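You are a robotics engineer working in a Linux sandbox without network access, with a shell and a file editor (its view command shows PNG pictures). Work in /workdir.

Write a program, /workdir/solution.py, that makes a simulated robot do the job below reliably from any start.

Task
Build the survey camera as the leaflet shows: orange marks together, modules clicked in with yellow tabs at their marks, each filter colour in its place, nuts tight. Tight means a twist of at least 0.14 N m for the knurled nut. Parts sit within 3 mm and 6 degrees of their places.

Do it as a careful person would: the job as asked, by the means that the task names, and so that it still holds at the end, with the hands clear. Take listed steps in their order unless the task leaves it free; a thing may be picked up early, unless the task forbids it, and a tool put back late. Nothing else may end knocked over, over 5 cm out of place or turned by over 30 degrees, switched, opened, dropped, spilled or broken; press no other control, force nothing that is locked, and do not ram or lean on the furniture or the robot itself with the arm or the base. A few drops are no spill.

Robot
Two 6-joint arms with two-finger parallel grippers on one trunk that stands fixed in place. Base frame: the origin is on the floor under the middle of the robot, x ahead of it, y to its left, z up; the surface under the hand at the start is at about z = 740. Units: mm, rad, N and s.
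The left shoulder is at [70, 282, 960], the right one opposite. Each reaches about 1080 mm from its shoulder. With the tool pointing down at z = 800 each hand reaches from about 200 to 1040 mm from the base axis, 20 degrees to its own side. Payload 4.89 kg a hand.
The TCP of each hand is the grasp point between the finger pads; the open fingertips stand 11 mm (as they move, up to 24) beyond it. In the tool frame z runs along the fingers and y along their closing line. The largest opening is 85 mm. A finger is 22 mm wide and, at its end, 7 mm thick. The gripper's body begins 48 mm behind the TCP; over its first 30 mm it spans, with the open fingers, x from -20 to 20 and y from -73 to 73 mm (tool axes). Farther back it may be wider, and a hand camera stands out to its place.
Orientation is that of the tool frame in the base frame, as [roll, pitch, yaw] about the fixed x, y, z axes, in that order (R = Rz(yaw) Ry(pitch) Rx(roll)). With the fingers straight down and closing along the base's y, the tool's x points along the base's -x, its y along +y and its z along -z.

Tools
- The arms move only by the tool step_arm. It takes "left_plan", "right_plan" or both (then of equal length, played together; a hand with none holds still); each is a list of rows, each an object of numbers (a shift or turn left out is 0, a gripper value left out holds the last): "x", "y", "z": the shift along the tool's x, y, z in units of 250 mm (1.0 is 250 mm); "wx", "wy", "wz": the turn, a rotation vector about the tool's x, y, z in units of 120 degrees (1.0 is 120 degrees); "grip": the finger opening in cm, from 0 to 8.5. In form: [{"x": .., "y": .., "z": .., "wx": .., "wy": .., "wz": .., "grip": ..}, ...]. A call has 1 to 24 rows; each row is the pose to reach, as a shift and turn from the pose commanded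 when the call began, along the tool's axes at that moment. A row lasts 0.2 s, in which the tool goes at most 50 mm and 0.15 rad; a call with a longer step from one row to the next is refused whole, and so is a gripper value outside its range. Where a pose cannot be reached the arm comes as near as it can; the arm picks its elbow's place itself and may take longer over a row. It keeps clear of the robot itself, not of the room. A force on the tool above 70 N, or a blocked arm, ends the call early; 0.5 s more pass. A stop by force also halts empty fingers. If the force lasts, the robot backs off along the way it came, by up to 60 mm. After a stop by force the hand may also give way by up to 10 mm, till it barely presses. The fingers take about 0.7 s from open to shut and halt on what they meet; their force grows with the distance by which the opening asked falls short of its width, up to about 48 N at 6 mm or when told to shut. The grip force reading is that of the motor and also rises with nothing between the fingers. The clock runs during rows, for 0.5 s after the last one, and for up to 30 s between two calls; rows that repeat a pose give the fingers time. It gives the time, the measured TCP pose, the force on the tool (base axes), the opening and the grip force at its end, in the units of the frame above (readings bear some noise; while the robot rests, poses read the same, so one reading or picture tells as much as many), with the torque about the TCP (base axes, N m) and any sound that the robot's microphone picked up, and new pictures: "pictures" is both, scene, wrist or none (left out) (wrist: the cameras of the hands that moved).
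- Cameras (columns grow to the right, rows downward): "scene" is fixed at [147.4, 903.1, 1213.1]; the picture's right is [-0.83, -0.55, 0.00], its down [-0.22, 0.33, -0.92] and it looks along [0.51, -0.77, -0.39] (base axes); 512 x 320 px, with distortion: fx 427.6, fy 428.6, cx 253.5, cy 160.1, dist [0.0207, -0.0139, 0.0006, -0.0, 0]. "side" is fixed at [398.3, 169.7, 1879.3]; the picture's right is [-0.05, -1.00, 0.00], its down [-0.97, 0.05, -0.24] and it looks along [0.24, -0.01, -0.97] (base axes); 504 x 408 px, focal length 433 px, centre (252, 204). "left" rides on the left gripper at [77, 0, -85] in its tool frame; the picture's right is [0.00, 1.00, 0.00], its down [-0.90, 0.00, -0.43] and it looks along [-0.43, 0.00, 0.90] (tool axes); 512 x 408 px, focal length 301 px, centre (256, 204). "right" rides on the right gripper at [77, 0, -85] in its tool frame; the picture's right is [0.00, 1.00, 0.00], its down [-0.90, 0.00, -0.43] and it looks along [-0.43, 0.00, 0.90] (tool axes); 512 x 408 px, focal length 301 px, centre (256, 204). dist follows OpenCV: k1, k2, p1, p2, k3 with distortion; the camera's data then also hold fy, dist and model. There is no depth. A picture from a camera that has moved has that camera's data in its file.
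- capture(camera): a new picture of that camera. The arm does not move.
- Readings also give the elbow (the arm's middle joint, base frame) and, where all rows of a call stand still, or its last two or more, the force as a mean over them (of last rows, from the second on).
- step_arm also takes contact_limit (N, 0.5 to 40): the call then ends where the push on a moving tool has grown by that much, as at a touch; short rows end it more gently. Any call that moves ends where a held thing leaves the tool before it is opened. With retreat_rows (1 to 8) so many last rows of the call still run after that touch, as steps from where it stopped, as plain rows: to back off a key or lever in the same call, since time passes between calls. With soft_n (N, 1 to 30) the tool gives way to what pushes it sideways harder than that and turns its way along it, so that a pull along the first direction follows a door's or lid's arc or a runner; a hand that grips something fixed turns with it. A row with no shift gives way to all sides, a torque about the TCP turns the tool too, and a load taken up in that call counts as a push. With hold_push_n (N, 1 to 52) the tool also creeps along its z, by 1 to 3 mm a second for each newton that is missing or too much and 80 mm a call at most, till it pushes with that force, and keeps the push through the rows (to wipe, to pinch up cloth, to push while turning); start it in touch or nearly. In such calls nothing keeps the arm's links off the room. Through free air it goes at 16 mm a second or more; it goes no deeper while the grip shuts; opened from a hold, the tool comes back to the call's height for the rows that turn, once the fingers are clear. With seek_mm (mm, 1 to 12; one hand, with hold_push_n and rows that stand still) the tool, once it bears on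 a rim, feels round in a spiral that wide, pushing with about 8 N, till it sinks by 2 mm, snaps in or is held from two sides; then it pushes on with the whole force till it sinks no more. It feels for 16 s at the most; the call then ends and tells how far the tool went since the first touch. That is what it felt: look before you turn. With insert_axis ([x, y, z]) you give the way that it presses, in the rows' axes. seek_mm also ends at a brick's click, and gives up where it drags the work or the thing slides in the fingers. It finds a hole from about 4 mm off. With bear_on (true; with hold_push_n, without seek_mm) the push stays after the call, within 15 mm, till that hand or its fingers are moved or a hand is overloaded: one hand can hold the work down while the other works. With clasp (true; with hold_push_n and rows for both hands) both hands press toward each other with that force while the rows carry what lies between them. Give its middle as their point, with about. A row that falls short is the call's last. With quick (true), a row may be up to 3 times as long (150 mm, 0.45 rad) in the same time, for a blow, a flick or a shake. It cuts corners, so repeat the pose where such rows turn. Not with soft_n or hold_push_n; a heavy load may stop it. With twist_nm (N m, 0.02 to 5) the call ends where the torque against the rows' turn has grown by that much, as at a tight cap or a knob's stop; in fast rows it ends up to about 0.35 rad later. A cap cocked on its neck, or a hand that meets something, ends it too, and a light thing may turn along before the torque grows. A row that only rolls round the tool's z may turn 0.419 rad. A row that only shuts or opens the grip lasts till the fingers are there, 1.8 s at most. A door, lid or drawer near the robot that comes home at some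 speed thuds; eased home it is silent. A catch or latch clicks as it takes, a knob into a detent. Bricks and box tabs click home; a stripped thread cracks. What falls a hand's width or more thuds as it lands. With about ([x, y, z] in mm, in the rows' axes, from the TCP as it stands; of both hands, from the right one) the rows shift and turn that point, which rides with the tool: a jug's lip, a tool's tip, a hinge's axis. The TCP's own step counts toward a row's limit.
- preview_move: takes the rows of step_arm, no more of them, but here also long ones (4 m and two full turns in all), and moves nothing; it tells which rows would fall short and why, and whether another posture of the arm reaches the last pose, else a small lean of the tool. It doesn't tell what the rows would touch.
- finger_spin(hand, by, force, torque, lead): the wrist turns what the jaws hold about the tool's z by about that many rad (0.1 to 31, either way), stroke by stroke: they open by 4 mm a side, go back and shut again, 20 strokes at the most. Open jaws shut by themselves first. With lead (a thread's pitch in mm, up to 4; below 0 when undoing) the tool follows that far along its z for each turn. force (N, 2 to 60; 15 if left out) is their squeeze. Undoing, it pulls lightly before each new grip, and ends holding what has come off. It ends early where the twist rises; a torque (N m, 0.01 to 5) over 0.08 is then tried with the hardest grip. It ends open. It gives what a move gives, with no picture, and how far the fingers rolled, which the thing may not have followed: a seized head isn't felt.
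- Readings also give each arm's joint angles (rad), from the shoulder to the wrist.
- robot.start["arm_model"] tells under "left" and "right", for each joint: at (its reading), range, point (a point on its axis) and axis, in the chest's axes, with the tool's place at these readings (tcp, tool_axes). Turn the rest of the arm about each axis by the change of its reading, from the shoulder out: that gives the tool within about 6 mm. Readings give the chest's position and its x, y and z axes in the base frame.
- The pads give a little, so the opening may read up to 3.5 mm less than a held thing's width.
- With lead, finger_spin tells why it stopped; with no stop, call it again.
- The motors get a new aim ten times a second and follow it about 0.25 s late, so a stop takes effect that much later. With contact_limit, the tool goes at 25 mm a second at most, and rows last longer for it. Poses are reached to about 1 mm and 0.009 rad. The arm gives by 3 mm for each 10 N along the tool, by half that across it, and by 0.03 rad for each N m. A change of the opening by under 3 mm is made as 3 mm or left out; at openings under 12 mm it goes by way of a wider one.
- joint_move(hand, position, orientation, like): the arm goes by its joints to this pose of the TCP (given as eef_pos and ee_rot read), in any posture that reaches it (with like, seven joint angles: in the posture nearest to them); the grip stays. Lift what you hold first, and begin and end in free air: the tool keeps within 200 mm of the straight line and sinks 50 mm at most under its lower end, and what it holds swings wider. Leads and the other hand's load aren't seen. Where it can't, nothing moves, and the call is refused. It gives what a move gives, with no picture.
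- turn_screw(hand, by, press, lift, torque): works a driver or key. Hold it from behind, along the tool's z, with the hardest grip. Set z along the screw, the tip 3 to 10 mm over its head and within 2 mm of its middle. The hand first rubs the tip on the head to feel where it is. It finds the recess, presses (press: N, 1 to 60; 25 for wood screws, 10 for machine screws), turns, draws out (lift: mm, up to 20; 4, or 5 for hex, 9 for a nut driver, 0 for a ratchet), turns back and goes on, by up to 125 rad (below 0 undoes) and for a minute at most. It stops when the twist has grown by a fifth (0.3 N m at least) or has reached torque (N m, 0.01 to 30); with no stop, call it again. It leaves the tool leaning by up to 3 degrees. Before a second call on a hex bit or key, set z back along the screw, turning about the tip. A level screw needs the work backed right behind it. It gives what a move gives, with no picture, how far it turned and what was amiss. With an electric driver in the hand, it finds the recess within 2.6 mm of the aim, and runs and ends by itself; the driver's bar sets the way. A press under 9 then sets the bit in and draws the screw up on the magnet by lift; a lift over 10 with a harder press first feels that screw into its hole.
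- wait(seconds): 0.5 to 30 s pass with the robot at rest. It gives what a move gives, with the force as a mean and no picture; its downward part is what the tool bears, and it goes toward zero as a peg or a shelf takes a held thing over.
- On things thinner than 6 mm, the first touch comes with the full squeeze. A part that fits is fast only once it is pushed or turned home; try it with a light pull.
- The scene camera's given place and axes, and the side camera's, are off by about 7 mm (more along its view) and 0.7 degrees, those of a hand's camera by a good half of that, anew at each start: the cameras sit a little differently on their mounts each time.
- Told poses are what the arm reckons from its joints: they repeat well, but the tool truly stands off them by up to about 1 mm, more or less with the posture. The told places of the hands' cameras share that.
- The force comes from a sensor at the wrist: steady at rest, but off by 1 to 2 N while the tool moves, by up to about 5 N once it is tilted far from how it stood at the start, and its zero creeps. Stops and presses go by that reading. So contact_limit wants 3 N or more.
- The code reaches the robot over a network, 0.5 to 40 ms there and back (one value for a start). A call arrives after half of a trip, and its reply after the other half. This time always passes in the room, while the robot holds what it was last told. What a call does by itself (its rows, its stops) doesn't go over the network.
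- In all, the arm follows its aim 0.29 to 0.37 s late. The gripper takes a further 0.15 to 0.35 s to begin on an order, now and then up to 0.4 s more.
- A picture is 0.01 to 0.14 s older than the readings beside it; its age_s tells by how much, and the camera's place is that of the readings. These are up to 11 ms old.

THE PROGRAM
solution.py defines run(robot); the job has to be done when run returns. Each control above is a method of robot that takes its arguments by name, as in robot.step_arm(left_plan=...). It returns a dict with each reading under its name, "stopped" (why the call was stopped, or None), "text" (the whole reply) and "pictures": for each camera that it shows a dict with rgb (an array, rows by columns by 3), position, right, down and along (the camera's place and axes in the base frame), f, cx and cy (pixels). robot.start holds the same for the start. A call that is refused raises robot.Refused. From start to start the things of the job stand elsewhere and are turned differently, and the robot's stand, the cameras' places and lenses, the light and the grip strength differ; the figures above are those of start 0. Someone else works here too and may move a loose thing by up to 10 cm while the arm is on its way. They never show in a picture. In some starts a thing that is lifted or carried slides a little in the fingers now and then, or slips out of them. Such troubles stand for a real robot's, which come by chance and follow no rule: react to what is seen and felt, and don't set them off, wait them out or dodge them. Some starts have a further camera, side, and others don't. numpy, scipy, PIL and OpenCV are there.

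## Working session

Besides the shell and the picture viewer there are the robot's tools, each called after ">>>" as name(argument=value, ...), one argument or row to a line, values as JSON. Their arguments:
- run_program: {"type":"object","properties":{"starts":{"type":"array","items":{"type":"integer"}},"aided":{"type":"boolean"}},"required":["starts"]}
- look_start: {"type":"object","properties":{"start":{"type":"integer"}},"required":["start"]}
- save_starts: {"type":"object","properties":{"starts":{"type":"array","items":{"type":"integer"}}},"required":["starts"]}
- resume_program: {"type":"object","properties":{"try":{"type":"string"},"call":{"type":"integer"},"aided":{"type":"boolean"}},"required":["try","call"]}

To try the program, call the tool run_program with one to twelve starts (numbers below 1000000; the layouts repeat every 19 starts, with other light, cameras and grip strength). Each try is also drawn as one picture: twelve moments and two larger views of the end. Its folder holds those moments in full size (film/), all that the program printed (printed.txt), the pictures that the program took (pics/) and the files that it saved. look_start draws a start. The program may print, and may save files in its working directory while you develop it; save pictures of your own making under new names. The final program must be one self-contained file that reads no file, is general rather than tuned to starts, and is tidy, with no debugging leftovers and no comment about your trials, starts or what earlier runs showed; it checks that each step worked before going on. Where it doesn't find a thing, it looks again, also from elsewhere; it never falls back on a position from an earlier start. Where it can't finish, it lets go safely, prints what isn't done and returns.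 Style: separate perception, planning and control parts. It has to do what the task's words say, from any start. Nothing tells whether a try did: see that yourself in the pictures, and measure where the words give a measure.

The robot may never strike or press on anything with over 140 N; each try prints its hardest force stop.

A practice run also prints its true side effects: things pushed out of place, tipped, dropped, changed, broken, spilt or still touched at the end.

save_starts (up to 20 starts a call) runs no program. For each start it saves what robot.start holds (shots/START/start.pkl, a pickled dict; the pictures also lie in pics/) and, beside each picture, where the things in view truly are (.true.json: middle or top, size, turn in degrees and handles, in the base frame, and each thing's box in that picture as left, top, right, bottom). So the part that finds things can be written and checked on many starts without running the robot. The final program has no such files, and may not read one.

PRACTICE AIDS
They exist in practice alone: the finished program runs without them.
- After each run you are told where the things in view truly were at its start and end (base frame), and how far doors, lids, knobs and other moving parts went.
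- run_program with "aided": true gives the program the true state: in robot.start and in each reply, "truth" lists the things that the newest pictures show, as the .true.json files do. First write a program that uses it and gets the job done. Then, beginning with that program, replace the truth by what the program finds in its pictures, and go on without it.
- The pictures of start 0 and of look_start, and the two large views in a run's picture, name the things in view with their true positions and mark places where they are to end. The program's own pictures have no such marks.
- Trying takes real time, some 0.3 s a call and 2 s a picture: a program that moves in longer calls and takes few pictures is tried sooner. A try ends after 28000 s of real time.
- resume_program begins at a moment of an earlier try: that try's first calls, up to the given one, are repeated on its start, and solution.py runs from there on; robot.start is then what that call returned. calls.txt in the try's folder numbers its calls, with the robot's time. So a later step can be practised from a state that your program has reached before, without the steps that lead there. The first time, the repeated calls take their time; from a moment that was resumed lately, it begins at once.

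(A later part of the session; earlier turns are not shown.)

View /workdir/v/a.png

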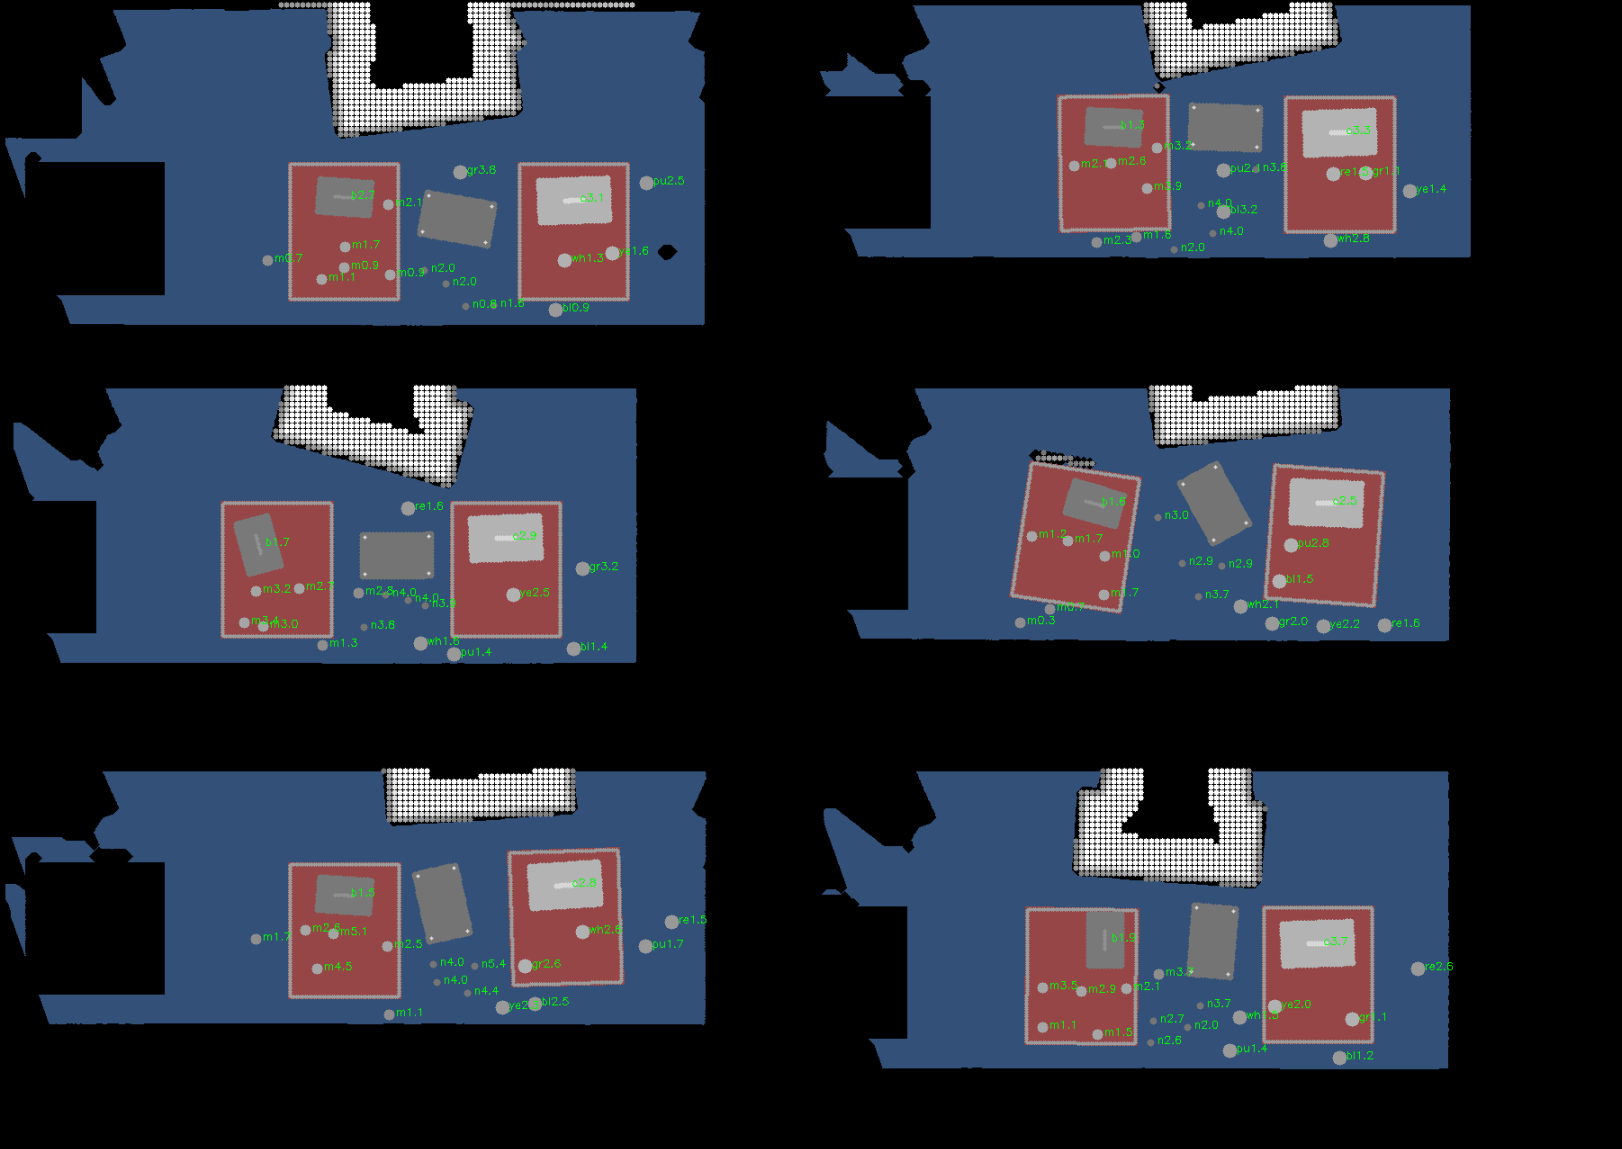

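```bash
cd /workdir; ls; ls src dev; wc -l src/*.py; cat src/a_geometry.py src/b_models.py
```

```text
__pycache__
dev
pics
runs
shots
solution.py
src
start0
v
dev:
base.py
board.npy
c1.py
cal.py
calL.npy
calR.npy
chas.npy
cover.npy
g1.py
g2.py
g3.py
g4.py
geo.py
ld.py
lib.py
m0.pkl
m1.py
m2.py
m3.py
mech.py
mk.sh
mont.py
mounts.pkl
rec.py
sh.py
t1.py
t2.py
t3.py
t4.py
t5.py

src:
a_geometry.py
b_models.py
c_fit.py
c_kfind.py
c_scene.py
d_plan.py
f_control.py
   99 src/a_geometry.py
  281 src/b_models.py
  207 src/c_fit.py
  227 src/c_kfind.py
  152 src/c_scene.py
   69 src/d_plan.py
   72 src/f_control.py
 1107 total
"""Builds the survey camera: board, six modules, six filter cups, cover, four nuts.

Lengths are in mm, angles in rad and forces in N. Poses are 4 x 4 matrices. A part's own frame
has its origin in the middle of its underside and z up; on chassis, board and cover, x runs
along the length and the orange mark lies at negative x and y.
"""
import itertools
from dataclasses import dataclass, replace

import cv2
import numpy as np
from scipy import ndimage
from scipy.spatial.transform import Rotation

# ======================================================================================
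# Geometry
# ======================================================================================

UP = np.array([0.0, 0.0, 1.0])


def wrap(angle):
    return (angle + np.pi) % (2 * np.pi) - np.pi


def direction(angle):
    return np.array([np.cos(angle), np.sin(angle)])


def make_pose(position=(0, 0, 0), rotation=None):
    pose = np.eye(4)
    pose[:3, 3] = position
    if rotation is not None:
        pose[:3, :3] = rotation
    return pose


def turn(rotvec):
    return cv2.Rodrigues(np.array(rotvec, float))[0]


def flat_pose(x, y, z=0.0, yaw=0.0):
    return make_pose((x, y, z), turn(UP * yaw))


def shifted(pose, shift):
    return make_pose(pose[:3, 3] + shift, pose[:3, :3])


def raised(pose, height):
    return shifted(pose, UP * height)


def inverse(pose):
    return make_pose(-pose[:3, :3].T @ pose[:3, 3], pose[:3, :3].T)


def apply(pose, points):
    return np.asarray(points, float) @ pose[:3, :3].T + pose[:3, 3]


def yaw_of(pose):
    return float(np.arctan2(pose[1, 0], pose[0, 0]))


def lean_of(pose):
    """The angle between a part's z and the vertical."""
    return float(np.arccos(np.clip(pose[2, 2], -1, 1)))


def rotvec_between(a, b):
    """The turn from pose a to pose b, in the axes of a."""
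    return Rotation.from_matrix(a[:3, :3].T @ b[:3, :3]).as_rotvec()


def apart(a, b):
    """The level distance between two poses."""
    return float(np.linalg.norm(a[:2, 3] - b[:2, 3]))


def tool_pose(position, heading, tilt=0.0):
    """Fingers down, the camera looking toward heading; a tilt swings the tips that way too."""
    return make_pose(position, turn(UP * heading) @ turn((0, -tilt, 0)) @ np.diag([-1.0, 1.0, -1.0]))


def heading_of(tool):
    return float(np.arctan2(-tool[0, 1], tool[1, 1]))


def tip_reach(gap):
    """How far the fingertips stand beyond the TCP at this opening."""
    return np.sqrt(57.0 ** 2 - (gap / 2 - 5.5) ** 2) - 32.6


def finger_sections(gap):
    """A finger from its tip to the gripper's body: half width, inner and outer y, and z."""
    inner, tip = gap / 2, tip_reach(gap)
    return [(11, inner, inner + 7.5, tip), (11, inner, inner + 7.5, tip - 18), (11.5, inner, inner + 15, tip - 19),
            (13.5, inner, inner + 18, tip - 37), (19.5, inner, inner + 34, tip - 43), (19.5, 0, 73, -63)]

# ======================================================================================
# The kit: dimensions, the leaflet's plan, and the edges by which each part is recognised
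# ======================================================================================

BENCH_Z = 740.0
TRAY_FLOOR = 8.0
TRAY_RIM = 25.0
SOCKETS = [(x, y) for y in (25.0, -25.0) for x in (-46.0, 0.0, 46.0)]
FILTER_ORDER = ['green', 'red', 'white', 'blue', 'yellow', 'purple']  # as SOCKETS
STUDS = [(-71.0, -41.0), (71.0, 41.0), (-71.0, 41.0), (71.0, -41.0)]
STUD_TOP = 46.0
TAB_ANGLE = np.radians(200)
BOARD_SEAT = 8.0       # heights over the chassis' underside
MODULE_SEAT = 10.0
CUP_SEAT = 14.0
COVER_SEAT = 12.0
NUT_SEAT = 37.0
THREAD_PITCH = 0.8

# Hues, as the logarithms of red over green and of blue over green.
BENCH_HUE = (-0.30, 0.20)
TRAY_HUE = (0.62, -0.08)
FILTER_HUES = {'green': (-0.66, -0.47), 'red': (0.92, -0.05), 'white': (0.0, 0.0),
               'blue': (-0.37, 0.54), 'yellow': (0.19, -1.15), 'purple': (0.35, 0.58)}

# How the colour changes on crossing an edge outward, as weights of red, green and blue.
ANY = (0.0, 0.0, 0.0)
BRIGHTER = (0.58, 0.58, 0.58)
DARKER = (-0.58, -0.58, -0.58)
BLUER = (0.0, 0.3, 0.95)
REDDER = (0.97, 0.2, 0.0)
LESS_WHITE = (0.0, -0.7, -0.7)
LESS_YELLOW = (-0.3, -0.8, 0.5)


def circle(x, y, radius, count=24, hole=False):
    """An outline: level points with their outward normals."""
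    normals = direction(np.arange(count) * 2 * np.pi / count).T
    return np.array([x, y]) + radius * normals, -normals if hole else normals


def rectangle(length, width, corner=0.0, spacing=6.0, corner_count=0, x=0.0, hole=False):
    points, normals = [], []
    for side in range(4):
        out, half = (length / 2, width / 2) if side % 2 == 0 else (width / 2, length / 2)
        count = max(1, round(2 * (half - corner) / spacing))
        along = ((np.arange(count) + 0.5) / count * 2 - 1) * (half - corner)
        arc = direction((np.arange(corner_count) + 0.5) / max(corner_count, 1) * np.pi / 2).T
        spin = turn(UP * side * np.pi / 2)[:2, :2].T
        points += [np.c_[np.full(count, out), along] @ spin,
                   ([out - corner, half - corner] + corner * arc) @ spin]
        normals += [np.tile([1.0, 0.0], (count, 1)) @ spin, arc @ spin]
    return np.vstack(points) + [x, 0], np.vstack(normals) * (-1 if hole else 1)


def rim(outline, low, high, eye, colour, only=None):
    """Edge samples (point, tangent, normal, colour) of an upright wall seen from eye: its foot
    where it faces the eye, else its top. only keeps the 'near' or the 'far' ones."""
    points, normals = outline
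    near = np.sum((eye[:2] - points) * normals, axis=1) > 0
    zero = np.zeros(len(points))
    rows = np.c_[points, np.where(near, low, high), -normals[:, 1], normals[:, 0], zero,
                 normals, zero, np.tile(colour, (len(points), 1))]
    return rows if only is None else rows[near == (only == 'near')]


def flanks(x, y, radius, low, high, eye, colour, count=5):
    """Edge samples of the two straight sides of an upright cylinder."""
    offset = eye[:2] - (x, y)
    distance = np.linalg.norm(offset)
    if distance < 0.2 * abs(eye[2]) + radius:
        return np.empty((0, 12))
    bearing, spread = np.arctan2(offset[1], offset[0]), np.arccos(radius / distance)
    normals = direction(bearing + np.array([-spread, spread])).T
    return np.array([[*((x, y) + radius * n), z, *UP, *n, 0, *colour]
                     for n in normals for z in np.linspace(low, high, count)])


def clear_of(rows, cylinders, eye, either_side=False):
    """The samples that no upright cylinder (x, y, radius, low, high) hides or, with
    either_side, stands behind."""
    if len(cylinders) == 0 or len(rows) == 0:
        return rows
    cylinders = np.asarray(cylinders, float)
    ray = eye - rows[:, :3]
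    slope = (ray[:, :2] / ray[:, 2:])[:, None]
    offset = rows[:, None, :2] - cylinders[:, :2]
    low, high = cylinders[:, 3] - rows[:, 2:3], cylinders[:, 4] - rows[:, 2:3]
    if not either_side:
        low = np.maximum(low, 0.0)
    rise = -np.sum(offset * slope, axis=2) / (np.sum(slope ** 2, axis=2) + 1e-9)
    rise = np.minimum(np.maximum(rise, low), high)
    hit = (np.linalg.norm(offset + rise[..., None] * slope, axis=2) < cylinders[:, 2]) & (high > low)
    return rows[~hit.any(axis=1)]


POSTS = [(x, y, r, 0, top) for x, y in STUDS for r, top in ((5.0, 35.0), (3.2, STUD_TOP + 0.5))]
CONNECTOR = [(x, 0, 5.0, 2, 13.4) for x in np.linspace(-20, 20, 9)]
HANDLE = [(x, 0, 9.0, 25, 37.5) for x in np.linspace(-19, 19, 7)]
LENS_BLOCK = [(0, y, 7.3, 8, 20) for y in (-4, 0, 4)]


def chassis_rim_edges(eye):
    rows = [rim(rectangle(166, 106, 10, 5, 3), 11.7, 11.7, eye, DARKER),
            rim(rectangle(160.2, 100.2, 15, 6, hole=True), 11.7, 11.7, eye, DARKER, 'near')]
    return np.vstack([clear_of(np.vstack(rows), POSTS, eye)]
                     + [flanks(x, y, 4.5, 14, 30, eye, ANY) for x, y in STUDS])


def chassis_edges(eye):
    ribs = [rim(rectangle(4.2, 79.5, spacing=8, x=x), 6.8, 6.8, eye, DARKER, 'near') for x in (-52, 0, 52)]
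    return np.vstack([chassis_rim_edges(eye), clear_of(np.vstack(ribs), POSTS, eye)])


def board_edges(eye):
    rows = [rim(rectangle(128, 86, 4, 5), 0.3, 2, eye, REDDER)]
    for x, y in SOCKETS:
        rows += [rim(circle(x, y, 16.0), 2, 5.7, eye, BLUER),
                 rim(circle(x, y, 13.3, hole=True), 2, 5.7, eye, BLUER)]
    return np.vstack([clear_of(np.vstack(rows), CONNECTOR, eye),
                      rim(rectangle(47.8, 7.9, spacing=3), 13.5, 13.5, eye, DARKER)])


def module_edges(eye):
    tab = apply(flat_pose(0, 0, 0, TAB_ANGLE), (13.0, 0, 0))
    base = rim(circle(0, 0, 12.6, 36), 0.3, 7.7, eye, BRIGHTER)
    block = rim(rectangle(13.1, 20.8, 6.5, 2.5, 4), 19.4, 19.4, eye, ANY, 'far')
    points, normals = rectangle(2.0, 6.4, spacing=1.6, x=12.8)
    spin = turn(UP * TAB_ANGLE)[:2, :2].T
    marker = rim((points @ spin, normals @ spin), 5.9, 8.3, eye, LESS_YELLOW)
    return np.vstack([clear_of(base, LENS_BLOCK + [(tab[0], tab[1], 3.4, 5, 8.5)], eye, True),
                      clear_of(block, [(0, 0, 13.2, 0, 8.2)], eye, True),
                      clear_of(marker, LENS_BLOCK + [(0, 0, 11.5, 0, 8)], eye)])


def cup_edges(eye):
    body = np.vstack([rim(circle(0, 0, 15.8, 32), 0.3, 18.3, eye, ANY),
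                      rim(circle(0, 0, 15.8, 32), 18.3, 18.3, eye, DARKER, 'near')])
    return np.vstack([clear_of(body, [(0, 0, 12.8, 19, 24)], eye),
                      rim(circle(0, 0, 8.35), 24.5, 24.5, eye, BRIGHTER),
                      flanks(0, 0, 15.7, 4, 15, eye, ANY, 3)])


def cover_edges(eye):
    rows = [rim(rectangle(166.2, 106.2, 10.2, 6, 2), 25, 25, eye, LESS_WHITE)]
    rows += [rim(circle(x, y, 13.0, hole=True), 25, 25, eye, LESS_WHITE) for x, y in SOCKETS]
    rows += [rim(circle(x, y, 2.8, 8, hole=True), 25, 25, eye, LESS_WHITE) for x, y in STUDS]
    return clear_of(np.vstack(rows), HANDLE, eye)


def nut_edges(eye):
    return np.vstack([rim(circle(0, 0, 8.7, 28), 3.4, 10.9, eye, BRIGHTER),
                      rim(circle(0, 0, 2.75, 8), 11.7, 11.7, eye, BRIGHTER)])


def lifted(edges, height):
    """The edges of a part that lies this much above the frame's origin."""
    return lambda eye: edges(eye - UP * height) + height * np.eye(12)[2]


def discs(points, radius, top):
    return [(x, y, radius, top) for x, y in points]


def slab(length, width, top, radius=8.0):
    """Discs that fill a rectangle."""
    xs, ys = (np.linspace(radius - size / 2, size / 2 - radius, int(size / radius)) for size in (length, width))
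    return discs(itertools.product(xs, ys), radius, top)


@dataclass(frozen=True)
class Grip:
    """Where the fingers take a part: x, y and the height of their tips in its frame, the width
    there, and the tool's heading in that frame (None where the part is round)."""
    x: float
    y: float
    tips: float
    width: float
    heading: float = None


@dataclass(frozen=True, eq=False)
class Kind:
    """A kind of part. face is the height of most of its edges; body, what it takes up, as discs
    (x, y, radius, top); mark, the places of its orange mark; entry, the height over its seat at
    which it begins to mate."""
    name: str
    edges: object
    height: float
    face: float
    body: list
    grips: list
    entry: float = 0.0
    mark: list = None

    @property
    def round(self):
        return len(self.body) == 1 and self.grips[0].heading is None

    @property
    def radius(self):
        return max(np.hypot(x, y) + radius for x, y, radius, _ in self.body)


CHASSIS = Kind('chassis', chassis_edges, STUD_TOP, 11.7,
               slab(166, 106, 12) + discs(STUDS, 4.5, 34) + discs(STUDS, 2.5, STUD_TOP),
               [Grip(x, y, 18.0, 9.0) for x, y in STUDS],
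               mark=[(-23, -46, 4), (-23, -48, 4), (-23, -53, 7), (-23, -51.5, 12)])
BOARD = Kind('board', board_edges, 13.5, 3.0, slab(128, 86, 5.7) + discs([c[:2] for c in CONNECTOR], 4, 13.5),
             [Grip(0, 0, 7.0, 8.0, 0.0), Grip(0, 0, 7.0, 48.0, np.pi / 2)], 10.0, [(-23, -39, 2), (-23, -40, 2)])
COVER = Kind('cover', cover_edges, 37.0, 25.0, slab(166, 106, 25) + discs([c[:2] for c in HANDLE], 7, 37),
             [Grip(0, 0, 27.5, 14.5, 0.0), Grip(0, 0, 27.5, 50.0, np.pi / 2)], 13.0, [(-23, -46, 25), (-23, -48, 25)])
MODULE = Kind('module', module_edges, 20.0, 9.0, [(0, 0, 13.0, 20)], [Grip(0, 0, 9.5, 14.0, np.pi / 2)], 4.0)
CUP = Kind('filter cup', cup_edges, 24.0, 12.0, [(0, 0, 16.0, 24)], [Grip(0, 0, 10.0, 31.5)], 5.0)
NUT = Kind('nut', nut_edges, 12.0, 7.0, [(0, 0, 8.8, 12)], [Grip(0, 0, 3.0, 17.2)], 9.0)


@dataclass(eq=False)
class Part:
    """A part as it was seen. score tells how well its edges fitted, and mark how plainly the
    mark showed that tells its way round."""
    kind: Kind
    pose: np.ndarray
    score: float = 1.0
    mark: float = 1.0
    colour: str = ''

    @property
    def name(self):
        return f'{self.colour} {self.kind.name}'.strip()

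    @property
    def place(self):
        return self.pose[:2, 3]


@dataclass(frozen=True)
class Step:
    """One part of the leaflet, with its seat in the frame of the chassis."""
    kind: Kind
    x: float
    y: float
    z: float
    colour: str = ''

    @property
    def name(self):
        return f'{self.colour} {self.kind.name} at ({self.x:.0f}, {self.y:.0f})'.strip()

    def seat(self, chassis):
        return chassis @ flat_pose(self.x, self.y, self.z)


LEAFLET = ([Step(BOARD, 0, 0, BOARD_SEAT)]
           + [Step(MODULE, x, y, MODULE_SEAT) for x, y in SOCKETS]
           + [Step(CUP, x, y, CUP_SEAT, colour) for (x, y), colour in zip(SOCKETS, FILTER_ORDER)]
           + [Step(COVER, 0, 0, COVER_SEAT)]
           + [Step(NUT, x, y, NUT_SEAT) for x, y in STUDS])


def assembly_kind(done):
    """The chassis as it looks, and as it can be gripped, with these steps done."""
    body = CHASSIS.body + [(step.x + x, step.y + y, radius, step.z + top)
                           for step in done for x, y, radius, top in step.kind.body]
    fitted = [(step.x, step.y, step.kind.radius + 0.5, 0, step.z + step.kind.height)
              for step in done if step.kind.mark is None]
    kinds = {step.kind for step in done}
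    if COVER in kinds:
        return replace(CHASSIS, body=body, face=COVER_SEAT + COVER.face,
                       edges=lambda eye: clear_of(lifted(cover_edges, COVER_SEAT)(eye), fitted, eye),
                       grips=[replace(grip, tips=grip.tips + COVER_SEAT) for grip in COVER.grips],
                       mark=[(x, y, z + COVER_SEAT) for x, y, z in COVER.mark])
    if BOARD in kinds:
        def edges(eye):
            board = clear_of(lifted(board_edges, BOARD_SEAT)(eye), POSTS, eye)
            return clear_of(np.vstack([chassis_rim_edges(eye), board]), fitted, eye)

        return replace(CHASSIS, body=body, edges=edges,
                       mark=CHASSIS.mark + [(x, y, z + BOARD_SEAT) for x, y, z in BOARD.mark])
    return CHASSIS
```

```bash
cd /workdir; cat src/c_fit.py src/c_kfind.py
```

```text
# ======================================================================================
# Perception: pictures, and fitting a part's edges to them
# ======================================================================================

CAMERA_ON_TOOL = make_pose((77, 0, -85), turn((0, -np.arcsin(0.43), 0)) @ turn(UP * np.pi / 2))


def nudge(change):
    """The small motion given by three shifts and a rotation vector."""
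    return make_pose(change[:3], turn(change[3:]))


def tones_of(rgb):
    """The two hue values and the logarithm of the brightness."""
    logs = np.log(rgb + 4)
    return np.stack([logs[..., 0] - logs[..., 1], logs[..., 2] - logs[..., 1], np.log(rgb.mean(axis=-1) + 4)], -1)


def sort_colours(rgb):
    """A picture's tones, with the light's cast and strength taken out (the bench has brightness
    0), and the masks of bench and tray."""
    tones = tones_of(cv2.GaussianBlur(rgb, (0, 0), 0.8))
    sparse = tones[::4, ::4].reshape(-1, 3)
    sparse = sparse[sparse[:, 2] > np.percentile(sparse[:, 2], 90) - 1.0]
    casts = np.vstack([(sparse - tone)[np.linalg.norm(sparse[:, :2] - tone[:2], axis=1) < 0.17]
                       for tone in ((*BENCH_HUE, 0.0), (*TRAY_HUE, 0.35))])
    tones -= np.median(casts, axis=0) if len(casts) > 100 else (0, 0, np.median(sparse[:, 2]))
    bench = (np.linalg.norm(tones[..., :2] - BENCH_HUE, axis=2) < 0.14) & (np.abs(tones[..., 2]) < 0.55)
    tray = (np.linalg.norm(tones[..., :2] - TRAY_HUE, axis=2) < 0.24) & (tones[..., 2] > -0.6)
    return tones, bench.astype(np.float32), tray.astype(np.float32)


class View:
    """A picture of a hand camera. mount is how the camera truly sits, from its told place."""

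    def __init__(self, picture, gap, mount):
        self.rgb = np.asarray(picture['rgb'], np.float32)
        self.tones, self.bench, self.tray = sort_colours(self.rgb)
        self.focal = float(picture['f'])
        self.centre = np.array([picture['cx'], picture['cy']], float)
        axes = np.column_stack([picture[key] for key in ('right', 'down', 'along')])
        self.told = make_pose(picture['position'], Rotation.from_matrix(axes).as_matrix())
        self.tool = self.told @ inverse(CAMERA_ON_TOOL)
        self.gap = gap
        self.hidden = np.zeros(self.rgb.shape[:2], np.uint8)
        self.set_mount(mount)
        self._hide_fingers()

    def set_mount(self, mount):
        self.mount = mount
        self.pose = self.told @ mount
        self.eye = self.pose[:3, 3]

    def project(self, points, pose=None):
        pose = self.pose if pose is None else pose
        local = (points - pose[:3, 3]) @ pose[:3, :3]
        return self.centre + self.focal * local[..., :2] / np.maximum(local[..., 2:], 1.0)

    def ground(self, pixels, z):
        """Where the rays through these pixels meet the level z."""
        plane = (np.asarray(pixels, float) - self.centre) / self.focal
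        rays = np.concatenate([plane, np.ones_like(plane[..., :1])], axis=-1) @ self.pose[:3, :3].T
        return self.eye + rays * (z - self.eye[2]) / np.minimum(rays[..., 2:], -1e-3)

    def sample(self, pixels, image=None):
        pixels = np.asarray(pixels, np.float32)
        grid = pixels.reshape(len(pixels), -1, 2)
        image = self.rgb if image is None else image
        values = cv2.remap(image, grid, None, cv2.INTER_LINEAR, borderMode=cv2.BORDER_REPLICATE)
        return values.reshape(pixels.shape[:-1] + image.shape[2:])

    def at(self, points, image):
        """What an image of this view holds at points of the room."""
        return self.sample(self.project(np.asarray(points, float)), image)

    def shows(self, pixels, hidden=None):
        hidden = self.hidden if hidden is None else hidden
        size = np.array(hidden.shape[::-1])
        index = np.clip(np.round(pixels), 0, size - 1).astype(int)
        return np.all((pixels > 3) & (pixels < size - 4), axis=-1) & (hidden[index[..., 1], index[..., 0]] == 0)

    def paint(self, mask, points):
        """Marks the convex hull of these points of the room in a mask."""
        hull = cv2.convexHull(np.round(self.project(points)).astype(np.int32))
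        cv2.fillConvexPoly(mask, hull, 1)

    def _hide_fingers(self):
        for side in (-1, 1):
            corners = [[(s * (half + 1.2), side * y, z + 1.2) for s in (-1, 1) for y in (near - 1, far + 1.5)]
                       for half, near, far, z in finger_sections(self.gap)]
            for lower, upper in zip(corners, corners[1:]):
                self.paint(self.hidden, apply(self.tool, lower + upper))


@dataclass
class Match:
    """Edge samples of a part, and the edges found for them in one view."""
    view: View
    points: np.ndarray
    pixels: np.ndarray
    normals: np.ndarray
    found: np.ndarray

    def misfit(self, pose, camera=None):
        return np.sum((self.view.project(apply(pose, self.points), camera) - self.pixels) * self.normals, axis=1)


def match_edges(view, edges, pose, reach, hidden=None):
    """Searches reach pixels to either side of each edge sample for the picture's edge."""
    rows = edges(apply(inverse(pose), view.eye))
    pixels = view.project(apply(pose, rows[:, :3]))
    keep = view.shows(pixels, hidden)
    rows, pixels = rows[keep], pixels[keep]
    if len(rows) == 0:
        return Match(view, rows[:, :3], pixels, pixels, np.zeros(0, bool))
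    along, outward = (view.project(apply(pose, rows[:, :3] + 0.1 * rows[:, k:k + 3])) - pixels for k in (3, 6))
    along /= np.linalg.norm(along, axis=1, keepdims=True) + 1e-12
    normals = np.c_[along[:, 1], -along[:, 0]]
    normals *= np.where(np.sum(normals * outward, axis=1) < 0, -1, 1)[:, None]

    step, border = 0.5, 4
    count = int(np.ceil(reach / step)) + border
    offsets = np.arange(-count, count + 1) * step
    line = pixels[:, None] + offsets[:, None] * normals[:, None]
    profile = sum(view.sample(line + k * along[:, None]) for k in (-1, 0, 1)) / 3
    slope = ndimage.gaussian_filter1d(profile, 1.3, axis=1, order=1) / step
    strength = np.where(rows[:, 9:].any(axis=1)[:, None], np.einsum('nsc,nc->ns', slope, rows[:, 9:]),
                        np.linalg.norm(slope, axis=2))
    before, here, after = (strength[:, border + k:len(offsets) - border + k] for k in (-1, 0, 1))
    offsets = offsets[border:-border]
    peaks = np.where((here >= before) & (here > after), here, 0) * np.exp(-(offsets / reach) ** 2)
    best = (np.arange(len(rows)), peaks.argmax(axis=1))
    curve = np.minimum(before[best] - 2 * here[best] + after[best], -1e-6)
    offset = offsets[best[1]] + step * np.clip(0.5 * (before[best] - after[best]) / curve, -1, 1)
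    found = (peaks[best] > 0) & (here[best] > 2.5 + 0.02 * profile.mean(axis=(1, 2)))
    return Match(view, rows[:, :3], pixels + offset[:, None] * normals, normals, found)


def robust_step(misfit, spread, scale):
    """The change of parameters that best removes misfit(change), sparing outliers.
    spread tells how far each parameter may be expected to change."""
    spread = np.asarray(spread, float)
    change = np.zeros(len(spread))
    base = misfit(change)
    probes = np.diag(spread * 1e-3)
    slopes = np.column_stack([(misfit(probe) - base) * 1e3 for probe in probes])
    for _ in range(6):
        weights = 1 / (1 + ((base + slopes @ change) / scale) ** 2) ** 2
        weighted = slopes.T * weights
        change = -np.linalg.solve(weighted @ slopes + np.eye(len(spread)) * scale ** 2, weighted @ base)
    return change * spread


@dataclass
class Fit:
    """A part's pose, the share of its edges that were found there, and how many were in view."""
    pose: np.ndarray
    score: float
    count: int


SLIDE = (5, 5, 0, 0, 0, 0)            # what a fit may change, along and about the part's axes
SLIDE_TURN = (5, 5, 0, 0, 0, 0.2)
LEVEL = (5, 5, 3, 0, 0, 0.2)
FREE = (5, 5, 3, 0.05, 0.05, 0.2)


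def fit_pose(views, edges, pose, freedom=SLIDE_TURN, reaches=(6, 4, 2.5, 2), hidden=None):
    free = np.flatnonzero(freedom)
    basis = np.eye(6)[free]
    for reach in reaches:
        matches = [match_edges(view, edges, pose, reach, hidden) for view in views]
        if sum(m.found.sum() for m in matches) < 6:
            return Fit(pose, 0.0, sum(len(m.found) for m in matches))

        def misfit(change):
            moved = pose @ nudge(change @ basis)
            return np.concatenate([m.misfit(moved)[m.found] for m in matches])

        pose = pose @ nudge(robust_step(misfit, np.take(freedom, free), max(0.8, 0.45 * reach)) @ basis)
    agree = np.concatenate([m.found & (np.abs(m.misfit(pose)) < 0.8) for m in matches])
    return Fit(pose, float(agree.mean()), len(agree))


def fit_mount(views, edges, poses, mount):
    """Finds the camera's mount and a level part's pose together, from views all round the part.
    poses are where each view alone puts it."""
    spread = np.r_[4, 4, 4, 0.01, 0.01, 0.01, 10, 10, 5, 0.2]
    pose = poses[0]
    for scale in (20, 2, 1.2, 0.8, 0.8):
        matches = [match_edges(view, edges, own, 2.5) for view, own in zip(views, poses)]

        def moved(change):
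            return mount @ nudge(change[:6]), pose @ flat_pose(*change[6:])

        def misfit(change):
            camera, part = moved(change)
            return np.concatenate([m.misfit(part, m.view.told @ camera)[m.found] for m in matches])

        mount, pose = moved(robust_step(misfit, spread, scale))
        if scale < 2:
            poses = [pose] * len(views)
            for view in views:
                view.set_mount(mount)
    scores = [np.mean(m.found & (np.abs(m.misfit(pose)) < 0.8)) if len(m.found) else 0.0 for m in matches]
    return mount, Fit(pose, float(min(scores)), sum(len(m.found) for m in matches))


# ======================================================================================
# Perception: finding the parts in a picture
# ======================================================================================


class Grid:
    """Square cells on the bench, as the pixels of a picture from straight above."""

    def __init__(self, low, high, step):
        self.low, self.step = np.asarray(low, float), step
        self.shape = tuple(int(n) + 1 for n in (np.asarray(high) - self.low) / step)

    def place(self, cells):
        return self.low + np.asarray(cells) * self.step

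    def cell(self, places):
        cells = np.round((np.asarray(places)[..., :2] - self.low) / self.step).astype(int)
        return tuple(np.moveaxis(np.clip(cells, 0, np.subtract(self.shape, 1)), -1, 0))

    def points(self, z):
        places = self.place(np.moveaxis(np.indices(self.shape), 0, -1))
        return np.dstack([places, np.full(self.shape, z)])

    def pixels(self, view, z):
        """Where the view shows each cell at this level, and whether it does so, steeply enough."""
        points = self.points(z)
        pixels = view.project(points)
        steep = np.linalg.norm(points[..., :2] - view.eye[:2], axis=2) < 1.5 * (view.eye[2] - z)
        return pixels, view.shows(pixels) & steep


def peaks_of(image, spacing, floor):
    """The cells that top their surroundings, highest first."""
    size = 2 * int(spacing) + 1
    cells = np.argwhere((image == cv2.dilate(image, np.ones((size, size), np.uint8))) & (image > floor))
    taken, peaks = np.zeros(image.shape, np.uint8), []
    for cell in cells[np.argsort(-image[tuple(cells.T)])]:
        if not taken[tuple(cell)]:
            peaks.append(cell)
            cv2.circle(taken, (int(cell[1]), int(cell[0])), size, 1, -1)
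    return peaks


def ring(pose, radius, z, count=24):
    return apply(pose, np.c_[circle(0, 0, radius, count)[0], np.full(count, z)])


def ground_round(view, points):
    """The shares of bench and of tray among those of the points that the view shows."""
    points = points[view.shows(view.project(points))]
    return (view.at(points, view.bench).mean(), view.at(points, view.tray).mean()) if len(points) else (0.0, 0.0)


def stood_on_ground(view, pose, points, bench_z):
    """The pose, slid along the line of sight onto the bench or tray that shows at these points
    of the part's frame; None where something else lies round it."""
    bench, tray = ground_round(view, apply(pose, points))
    if bench + tray < 0.45:
        return None
    z = bench_z + (TRAY_FLOOR if tray > 2.2 * bench else 0.0)
    return shifted(pose, view.ground(view.project(pose[:3, 3]), z) - pose[:3, 3])


def turned_to_mark(view, kind, fit):
    """A chassis, board or cover with its ends told apart by the orange mark."""
    def orange(pose):
        spots = np.array(kind.mark, float)
        here, left, right = (view.at(apply(pose, spots + (x, 0, 0)), view.tones) @ (0.7, -0.7, 0) for x in (0, -13, 13))
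        seen = view.shows(view.project(apply(pose, spots)))
        return float(np.max(seen * np.minimum(here - np.maximum(left, right), here - 0.2)))

    poses = [fit.pose, fit.pose @ flat_pose(0, 0, 0, np.pi)]
    marks = [max(orange(pose), 0.0) for pose in poses]
    return Part(kind, poses[int(np.argmax(marks))], fit.score, abs(marks[0] - marks[1]))


def edge_field(view, grid, z):
    """For each cell, the direction of the edge that crosses it, as cosine and sine of twice its angle."""
    pixels, seen = grid.pixels(view, z)
    top = view.sample(pixels, np.log(cv2.GaussianBlur(view.rgb, (0, 0), 0.8) + 20))
    dx, dy = (cv2.Sobel(top, cv2.CV_32F, 1 - k, k) / 8 for k in (1, 0))
    double = np.dstack([np.sum(dx * dx - dy * dy, axis=2), np.sum(2 * dx * dy, axis=2)])
    double /= np.linalg.norm(double, axis=2, keepdims=True) + 0.05 ** 2
    return cv2.GaussianBlur(double * seen[..., None], (0, 0), 0.8)


def likely_poses(view, kind, grid, z):
    """Where the edges of a long part could lie in the view, best first."""
    rows = kind.edges(np.array([0, 0, 1e4]))
    half = int(kind.radius / grid.step) + 2
    field = edge_field(view, grid, z + kind.face)
    yaws = np.radians(np.arange(0, 180, 4))
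    agreement = np.zeros((len(yaws),) + grid.shape, np.float32)
    for yaw, total in zip(yaws, agreement):
        cells = np.round(apply(flat_pose(0, 0, 0, yaw), rows[:, :3])[:, :2] / grid.step).astype(int) + half
        angles = 2 * (np.arctan2(rows[:, 7], rows[:, 6]) + yaw)
        for channel, weights in enumerate(direction(angles) / len(rows)):
            stencil = np.zeros((2 * half + 1,) * 2, np.float32)
            np.add.at(stencil, tuple(cells.T), weights)
            total += cv2.filter2D(field[..., channel], -1, stencil, borderType=cv2.BORDER_CONSTANT)
    return [flat_pose(*grid.place(cell), z, yaws[agreement[:, cell[0], cell[1]].argmax()])
            for cell in peaks_of(agreement.max(axis=0), 3, 0.15)[:5]]


def fit_long_part(view, kind, pose, freedom=SLIDE_TURN, share=0.45):
    """The chassis, board or cover near this pose, if the view shows that share of it there."""
    fit = fit_pose([view], kind.edges, pose, freedom, (8, 5, 3, 2))
    enough = fit.count > share * len(kind.edges(UP * 1e4))
    return turned_to_mark(view, kind, fit) if enough and fit.score > 0.55 else None


def find_long_part(view, kind, centre, span, bench_z, freedom=SLIDE_TURN):
    """The chassis, the board or the cover, if it lies within span of the centre."""
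    grid = Grid(centre - span - kind.radius, centre + span + kind.radius, 2.5)
    surround = hull_of(kind, np.eye(4), 0.0, 17.0)
    poses = [stood_on_ground(view, pose, surround, bench_z)
             for pose in likely_poses(view, kind, grid, bench_z + TRAY_FLOOR / 2)]
    parts = [fit_long_part(view, kind, pose, freedom) for pose in poses if pose is not None]
    return max(filter(None, parts), key=lambda part: part.score, default=None)


def cup_colour(view, pose):
    """The filter colour that shows all round a cup's top, or None."""
    hues = view.at(np.vstack([ring(pose, 10.3, 24), ring(pose, 13.6, 18.3)]), view.tones)
    hue = np.median(hues, axis=0)
    colour = min(FILTER_HUES, key=lambda name: np.linalg.norm(hue[:2] - FILTER_HUES[name]))
    even = np.mean(np.linalg.norm(hues[:, :2] - hue[:2], axis=1) < 0.2 + 0.15 * np.linalg.norm(hue[:2]))
    bright = hue[2] > (0.1 if colour == 'white' else -0.85)
    plain = np.linalg.norm(hue[:2] - FILTER_HUES[colour]) < min(0.35, np.linalg.norm(hue[:2] - BENCH_HUE),
                                                                np.linalg.norm(hue[:2] - TRAY_HUE))
    return colour if even > 0.7 and bright and plain else None


def yellow_at(view, points):
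    tones = view.at(points, view.tones)
    return np.maximum(-tones[:, 1] - 0.3 - 0.5 * np.maximum(tones[:, 0] - 0.3, 0), 0) * (tones[:, 2] > -1.0)


def tab_of(view, pose):
    """The yaw that a module's yellow tab gives it, and how plainly the tab shows. A tab that
    doesn't show is behind the lens."""
    angles = yaw_of(pose) + np.arange(72) * 2 * np.pi / 72
    yellow = np.max([yellow_at(view, ring(pose, radius, 7.6, 72)) for radius in (11.8, 12.8, 13.8)], axis=0)
    yellow = ndimage.gaussian_filter1d(yellow, 2.0, mode='wrap')
    away = pose[:2, 3] - view.eye[:2]
    angle = angles[yellow.argmax()] if yellow.max() > 0.03 else np.arctan2(away[1], away[0])
    return angle - TAB_ANGLE, float(yellow.max())


def darkness(view, points):
    return np.mean(view.at(points, view.tones)[:, 2] < -0.3)


def fit_small_part(view, kind, pose):
    """The module, cup or nut near this pose, if the view shows one there."""
    per_pixel = np.linalg.norm(view.eye - pose[:3, 3]) / view.focal
    reaches = (max(3.0, 4.5 / per_pixel), max(2.5, 2.5 / per_pixel), 2)
    if kind is MODULE:
        pose = flat_pose(*pose[:3, 3], tab_of(view, pose)[0])
        pose = fit_pose([view], kind.edges, pose, SLIDE, reaches[:2]).pose
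        pose = flat_pose(*pose[:3, 3], tab_of(view, pose)[0])
        fit = fit_pose([view], kind.edges, pose, SLIDE_TURN, reaches[1:])
        part = Part(kind, fit.pose, fit.score, tab_of(view, fit.pose)[1])
        body = ring(fit.pose, 10.3, 6.0)
        looks_right = darkness(view, body) > 0.25 and sum(ground_round(view, body)) < 0.35
    else:
        fit = fit_pose([view], kind.edges, pose, SLIDE, reaches)
        part = Part(kind, fit.pose, fit.score, colour=cup_colour(view, fit.pose) if kind is CUP else '')
        looks_right = part.colour if kind is CUP else (
            darkness(view, ring(fit.pose, 6.5, 8.0)) > 0.5 and sum(ground_round(view, ring(fit.pose, 14.5, 7.0))) > 0.6)
    whole = view.shows(view.project(ring(fit.pose, kind.radius, kind.face))).mean() > 0.8
    return part if looks_right and whole and fit.score > 0.55 else None


def blobs(view, grid, z, known):
    """The places, at level z, of the small patches that are neither bench, tray nor a known part."""
    ground = (np.maximum(view.bench, view.tray) > 0).astype(np.uint8)
    ground = cv2.morphologyEx(ground, cv2.MORPH_OPEN, np.ones((3, 3), np.uint8))
    for part in known:
        view.paint(ground, hull_of(part.kind, part.pose, part.kind.face))
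    pixels, seen = grid.pixels(view, z)
    things = (view.sample(pixels, ground) == 0) & seen
    holes, count = ndimage.label(~things)
    things |= (np.bincount(holes.ravel()) * grid.step ** 2 < 200)[holes]
    depth = cv2.GaussianBlur(cv2.distanceTransform(things.astype(np.uint8), cv2.DIST_L2, 5), (0, 0), 1.0) * grid.step
    return [np.r_[grid.place(cell), z] for cell in peaks_of(depth, 7 / grid.step, 5.0) if depth[tuple(cell)] < 22]


def hull_of(kind, pose, height=None, margin=0.0):
    """Points round a part's body, up to this height."""
    body = np.array(kind.body)
    rays = direction(np.arange(24) * np.pi / 12).T
    outer = body[np.argmax(body[:, :2] @ rays.T + body[:, 2:3], axis=0)]
    outline = outer[:, :2] + (outer[:, 2:3] + margin) * rays
    return apply(pose, [(x, y, z) for x, y in outline for z in (0, kind.height if height is None else height)])


def identify(view, pixel, z):
    """The small part that stands at level z and shows round this pixel, or None."""
    best = None
    for shift in ((0, 0), (2.5, 0), (-2.5, 0), (0, 2.5), (0, -2.5)):
        for kind, height in ((CUP, CUP.face), (CUP, CUP.height), (MODULE, MODULE.face), (NUT, NUT.face)):
            place = view.ground(pixel, z + height)[:2] + shift
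            part = fit_small_part(view, kind, flat_pose(*place, z))
            if part and (best is None or (part.kind is CUP, part.score) > (best.kind is CUP, best.score)):
                best = part
        if best and best.score > 0.8:
            break
    return best


def find_small_parts(view, centre, span, bench_z, known=()):
    """The modules, cups and nuts that stand within span of the centre."""
    found = []
    for point in blobs(view, Grid(centre - span, centre + span, 1.2), bench_z + 12, known):
        if any(np.linalg.norm(view.project(point) - view.project(apply(part.pose, UP * 12)))
               * np.linalg.norm(view.eye - point) / view.focal < part.kind.radius for part in found):
            continue
        ground = stood_on_ground(view, make_pose(point), ring(np.eye(4), 24, 0), bench_z)
        if ground is None:
            continue
        part = identify(view, view.project(point), ground[2, 3])
        if part and all(apart(part.pose, other.pose) > 12 for other in found):
            found.append(part)
    return found
```

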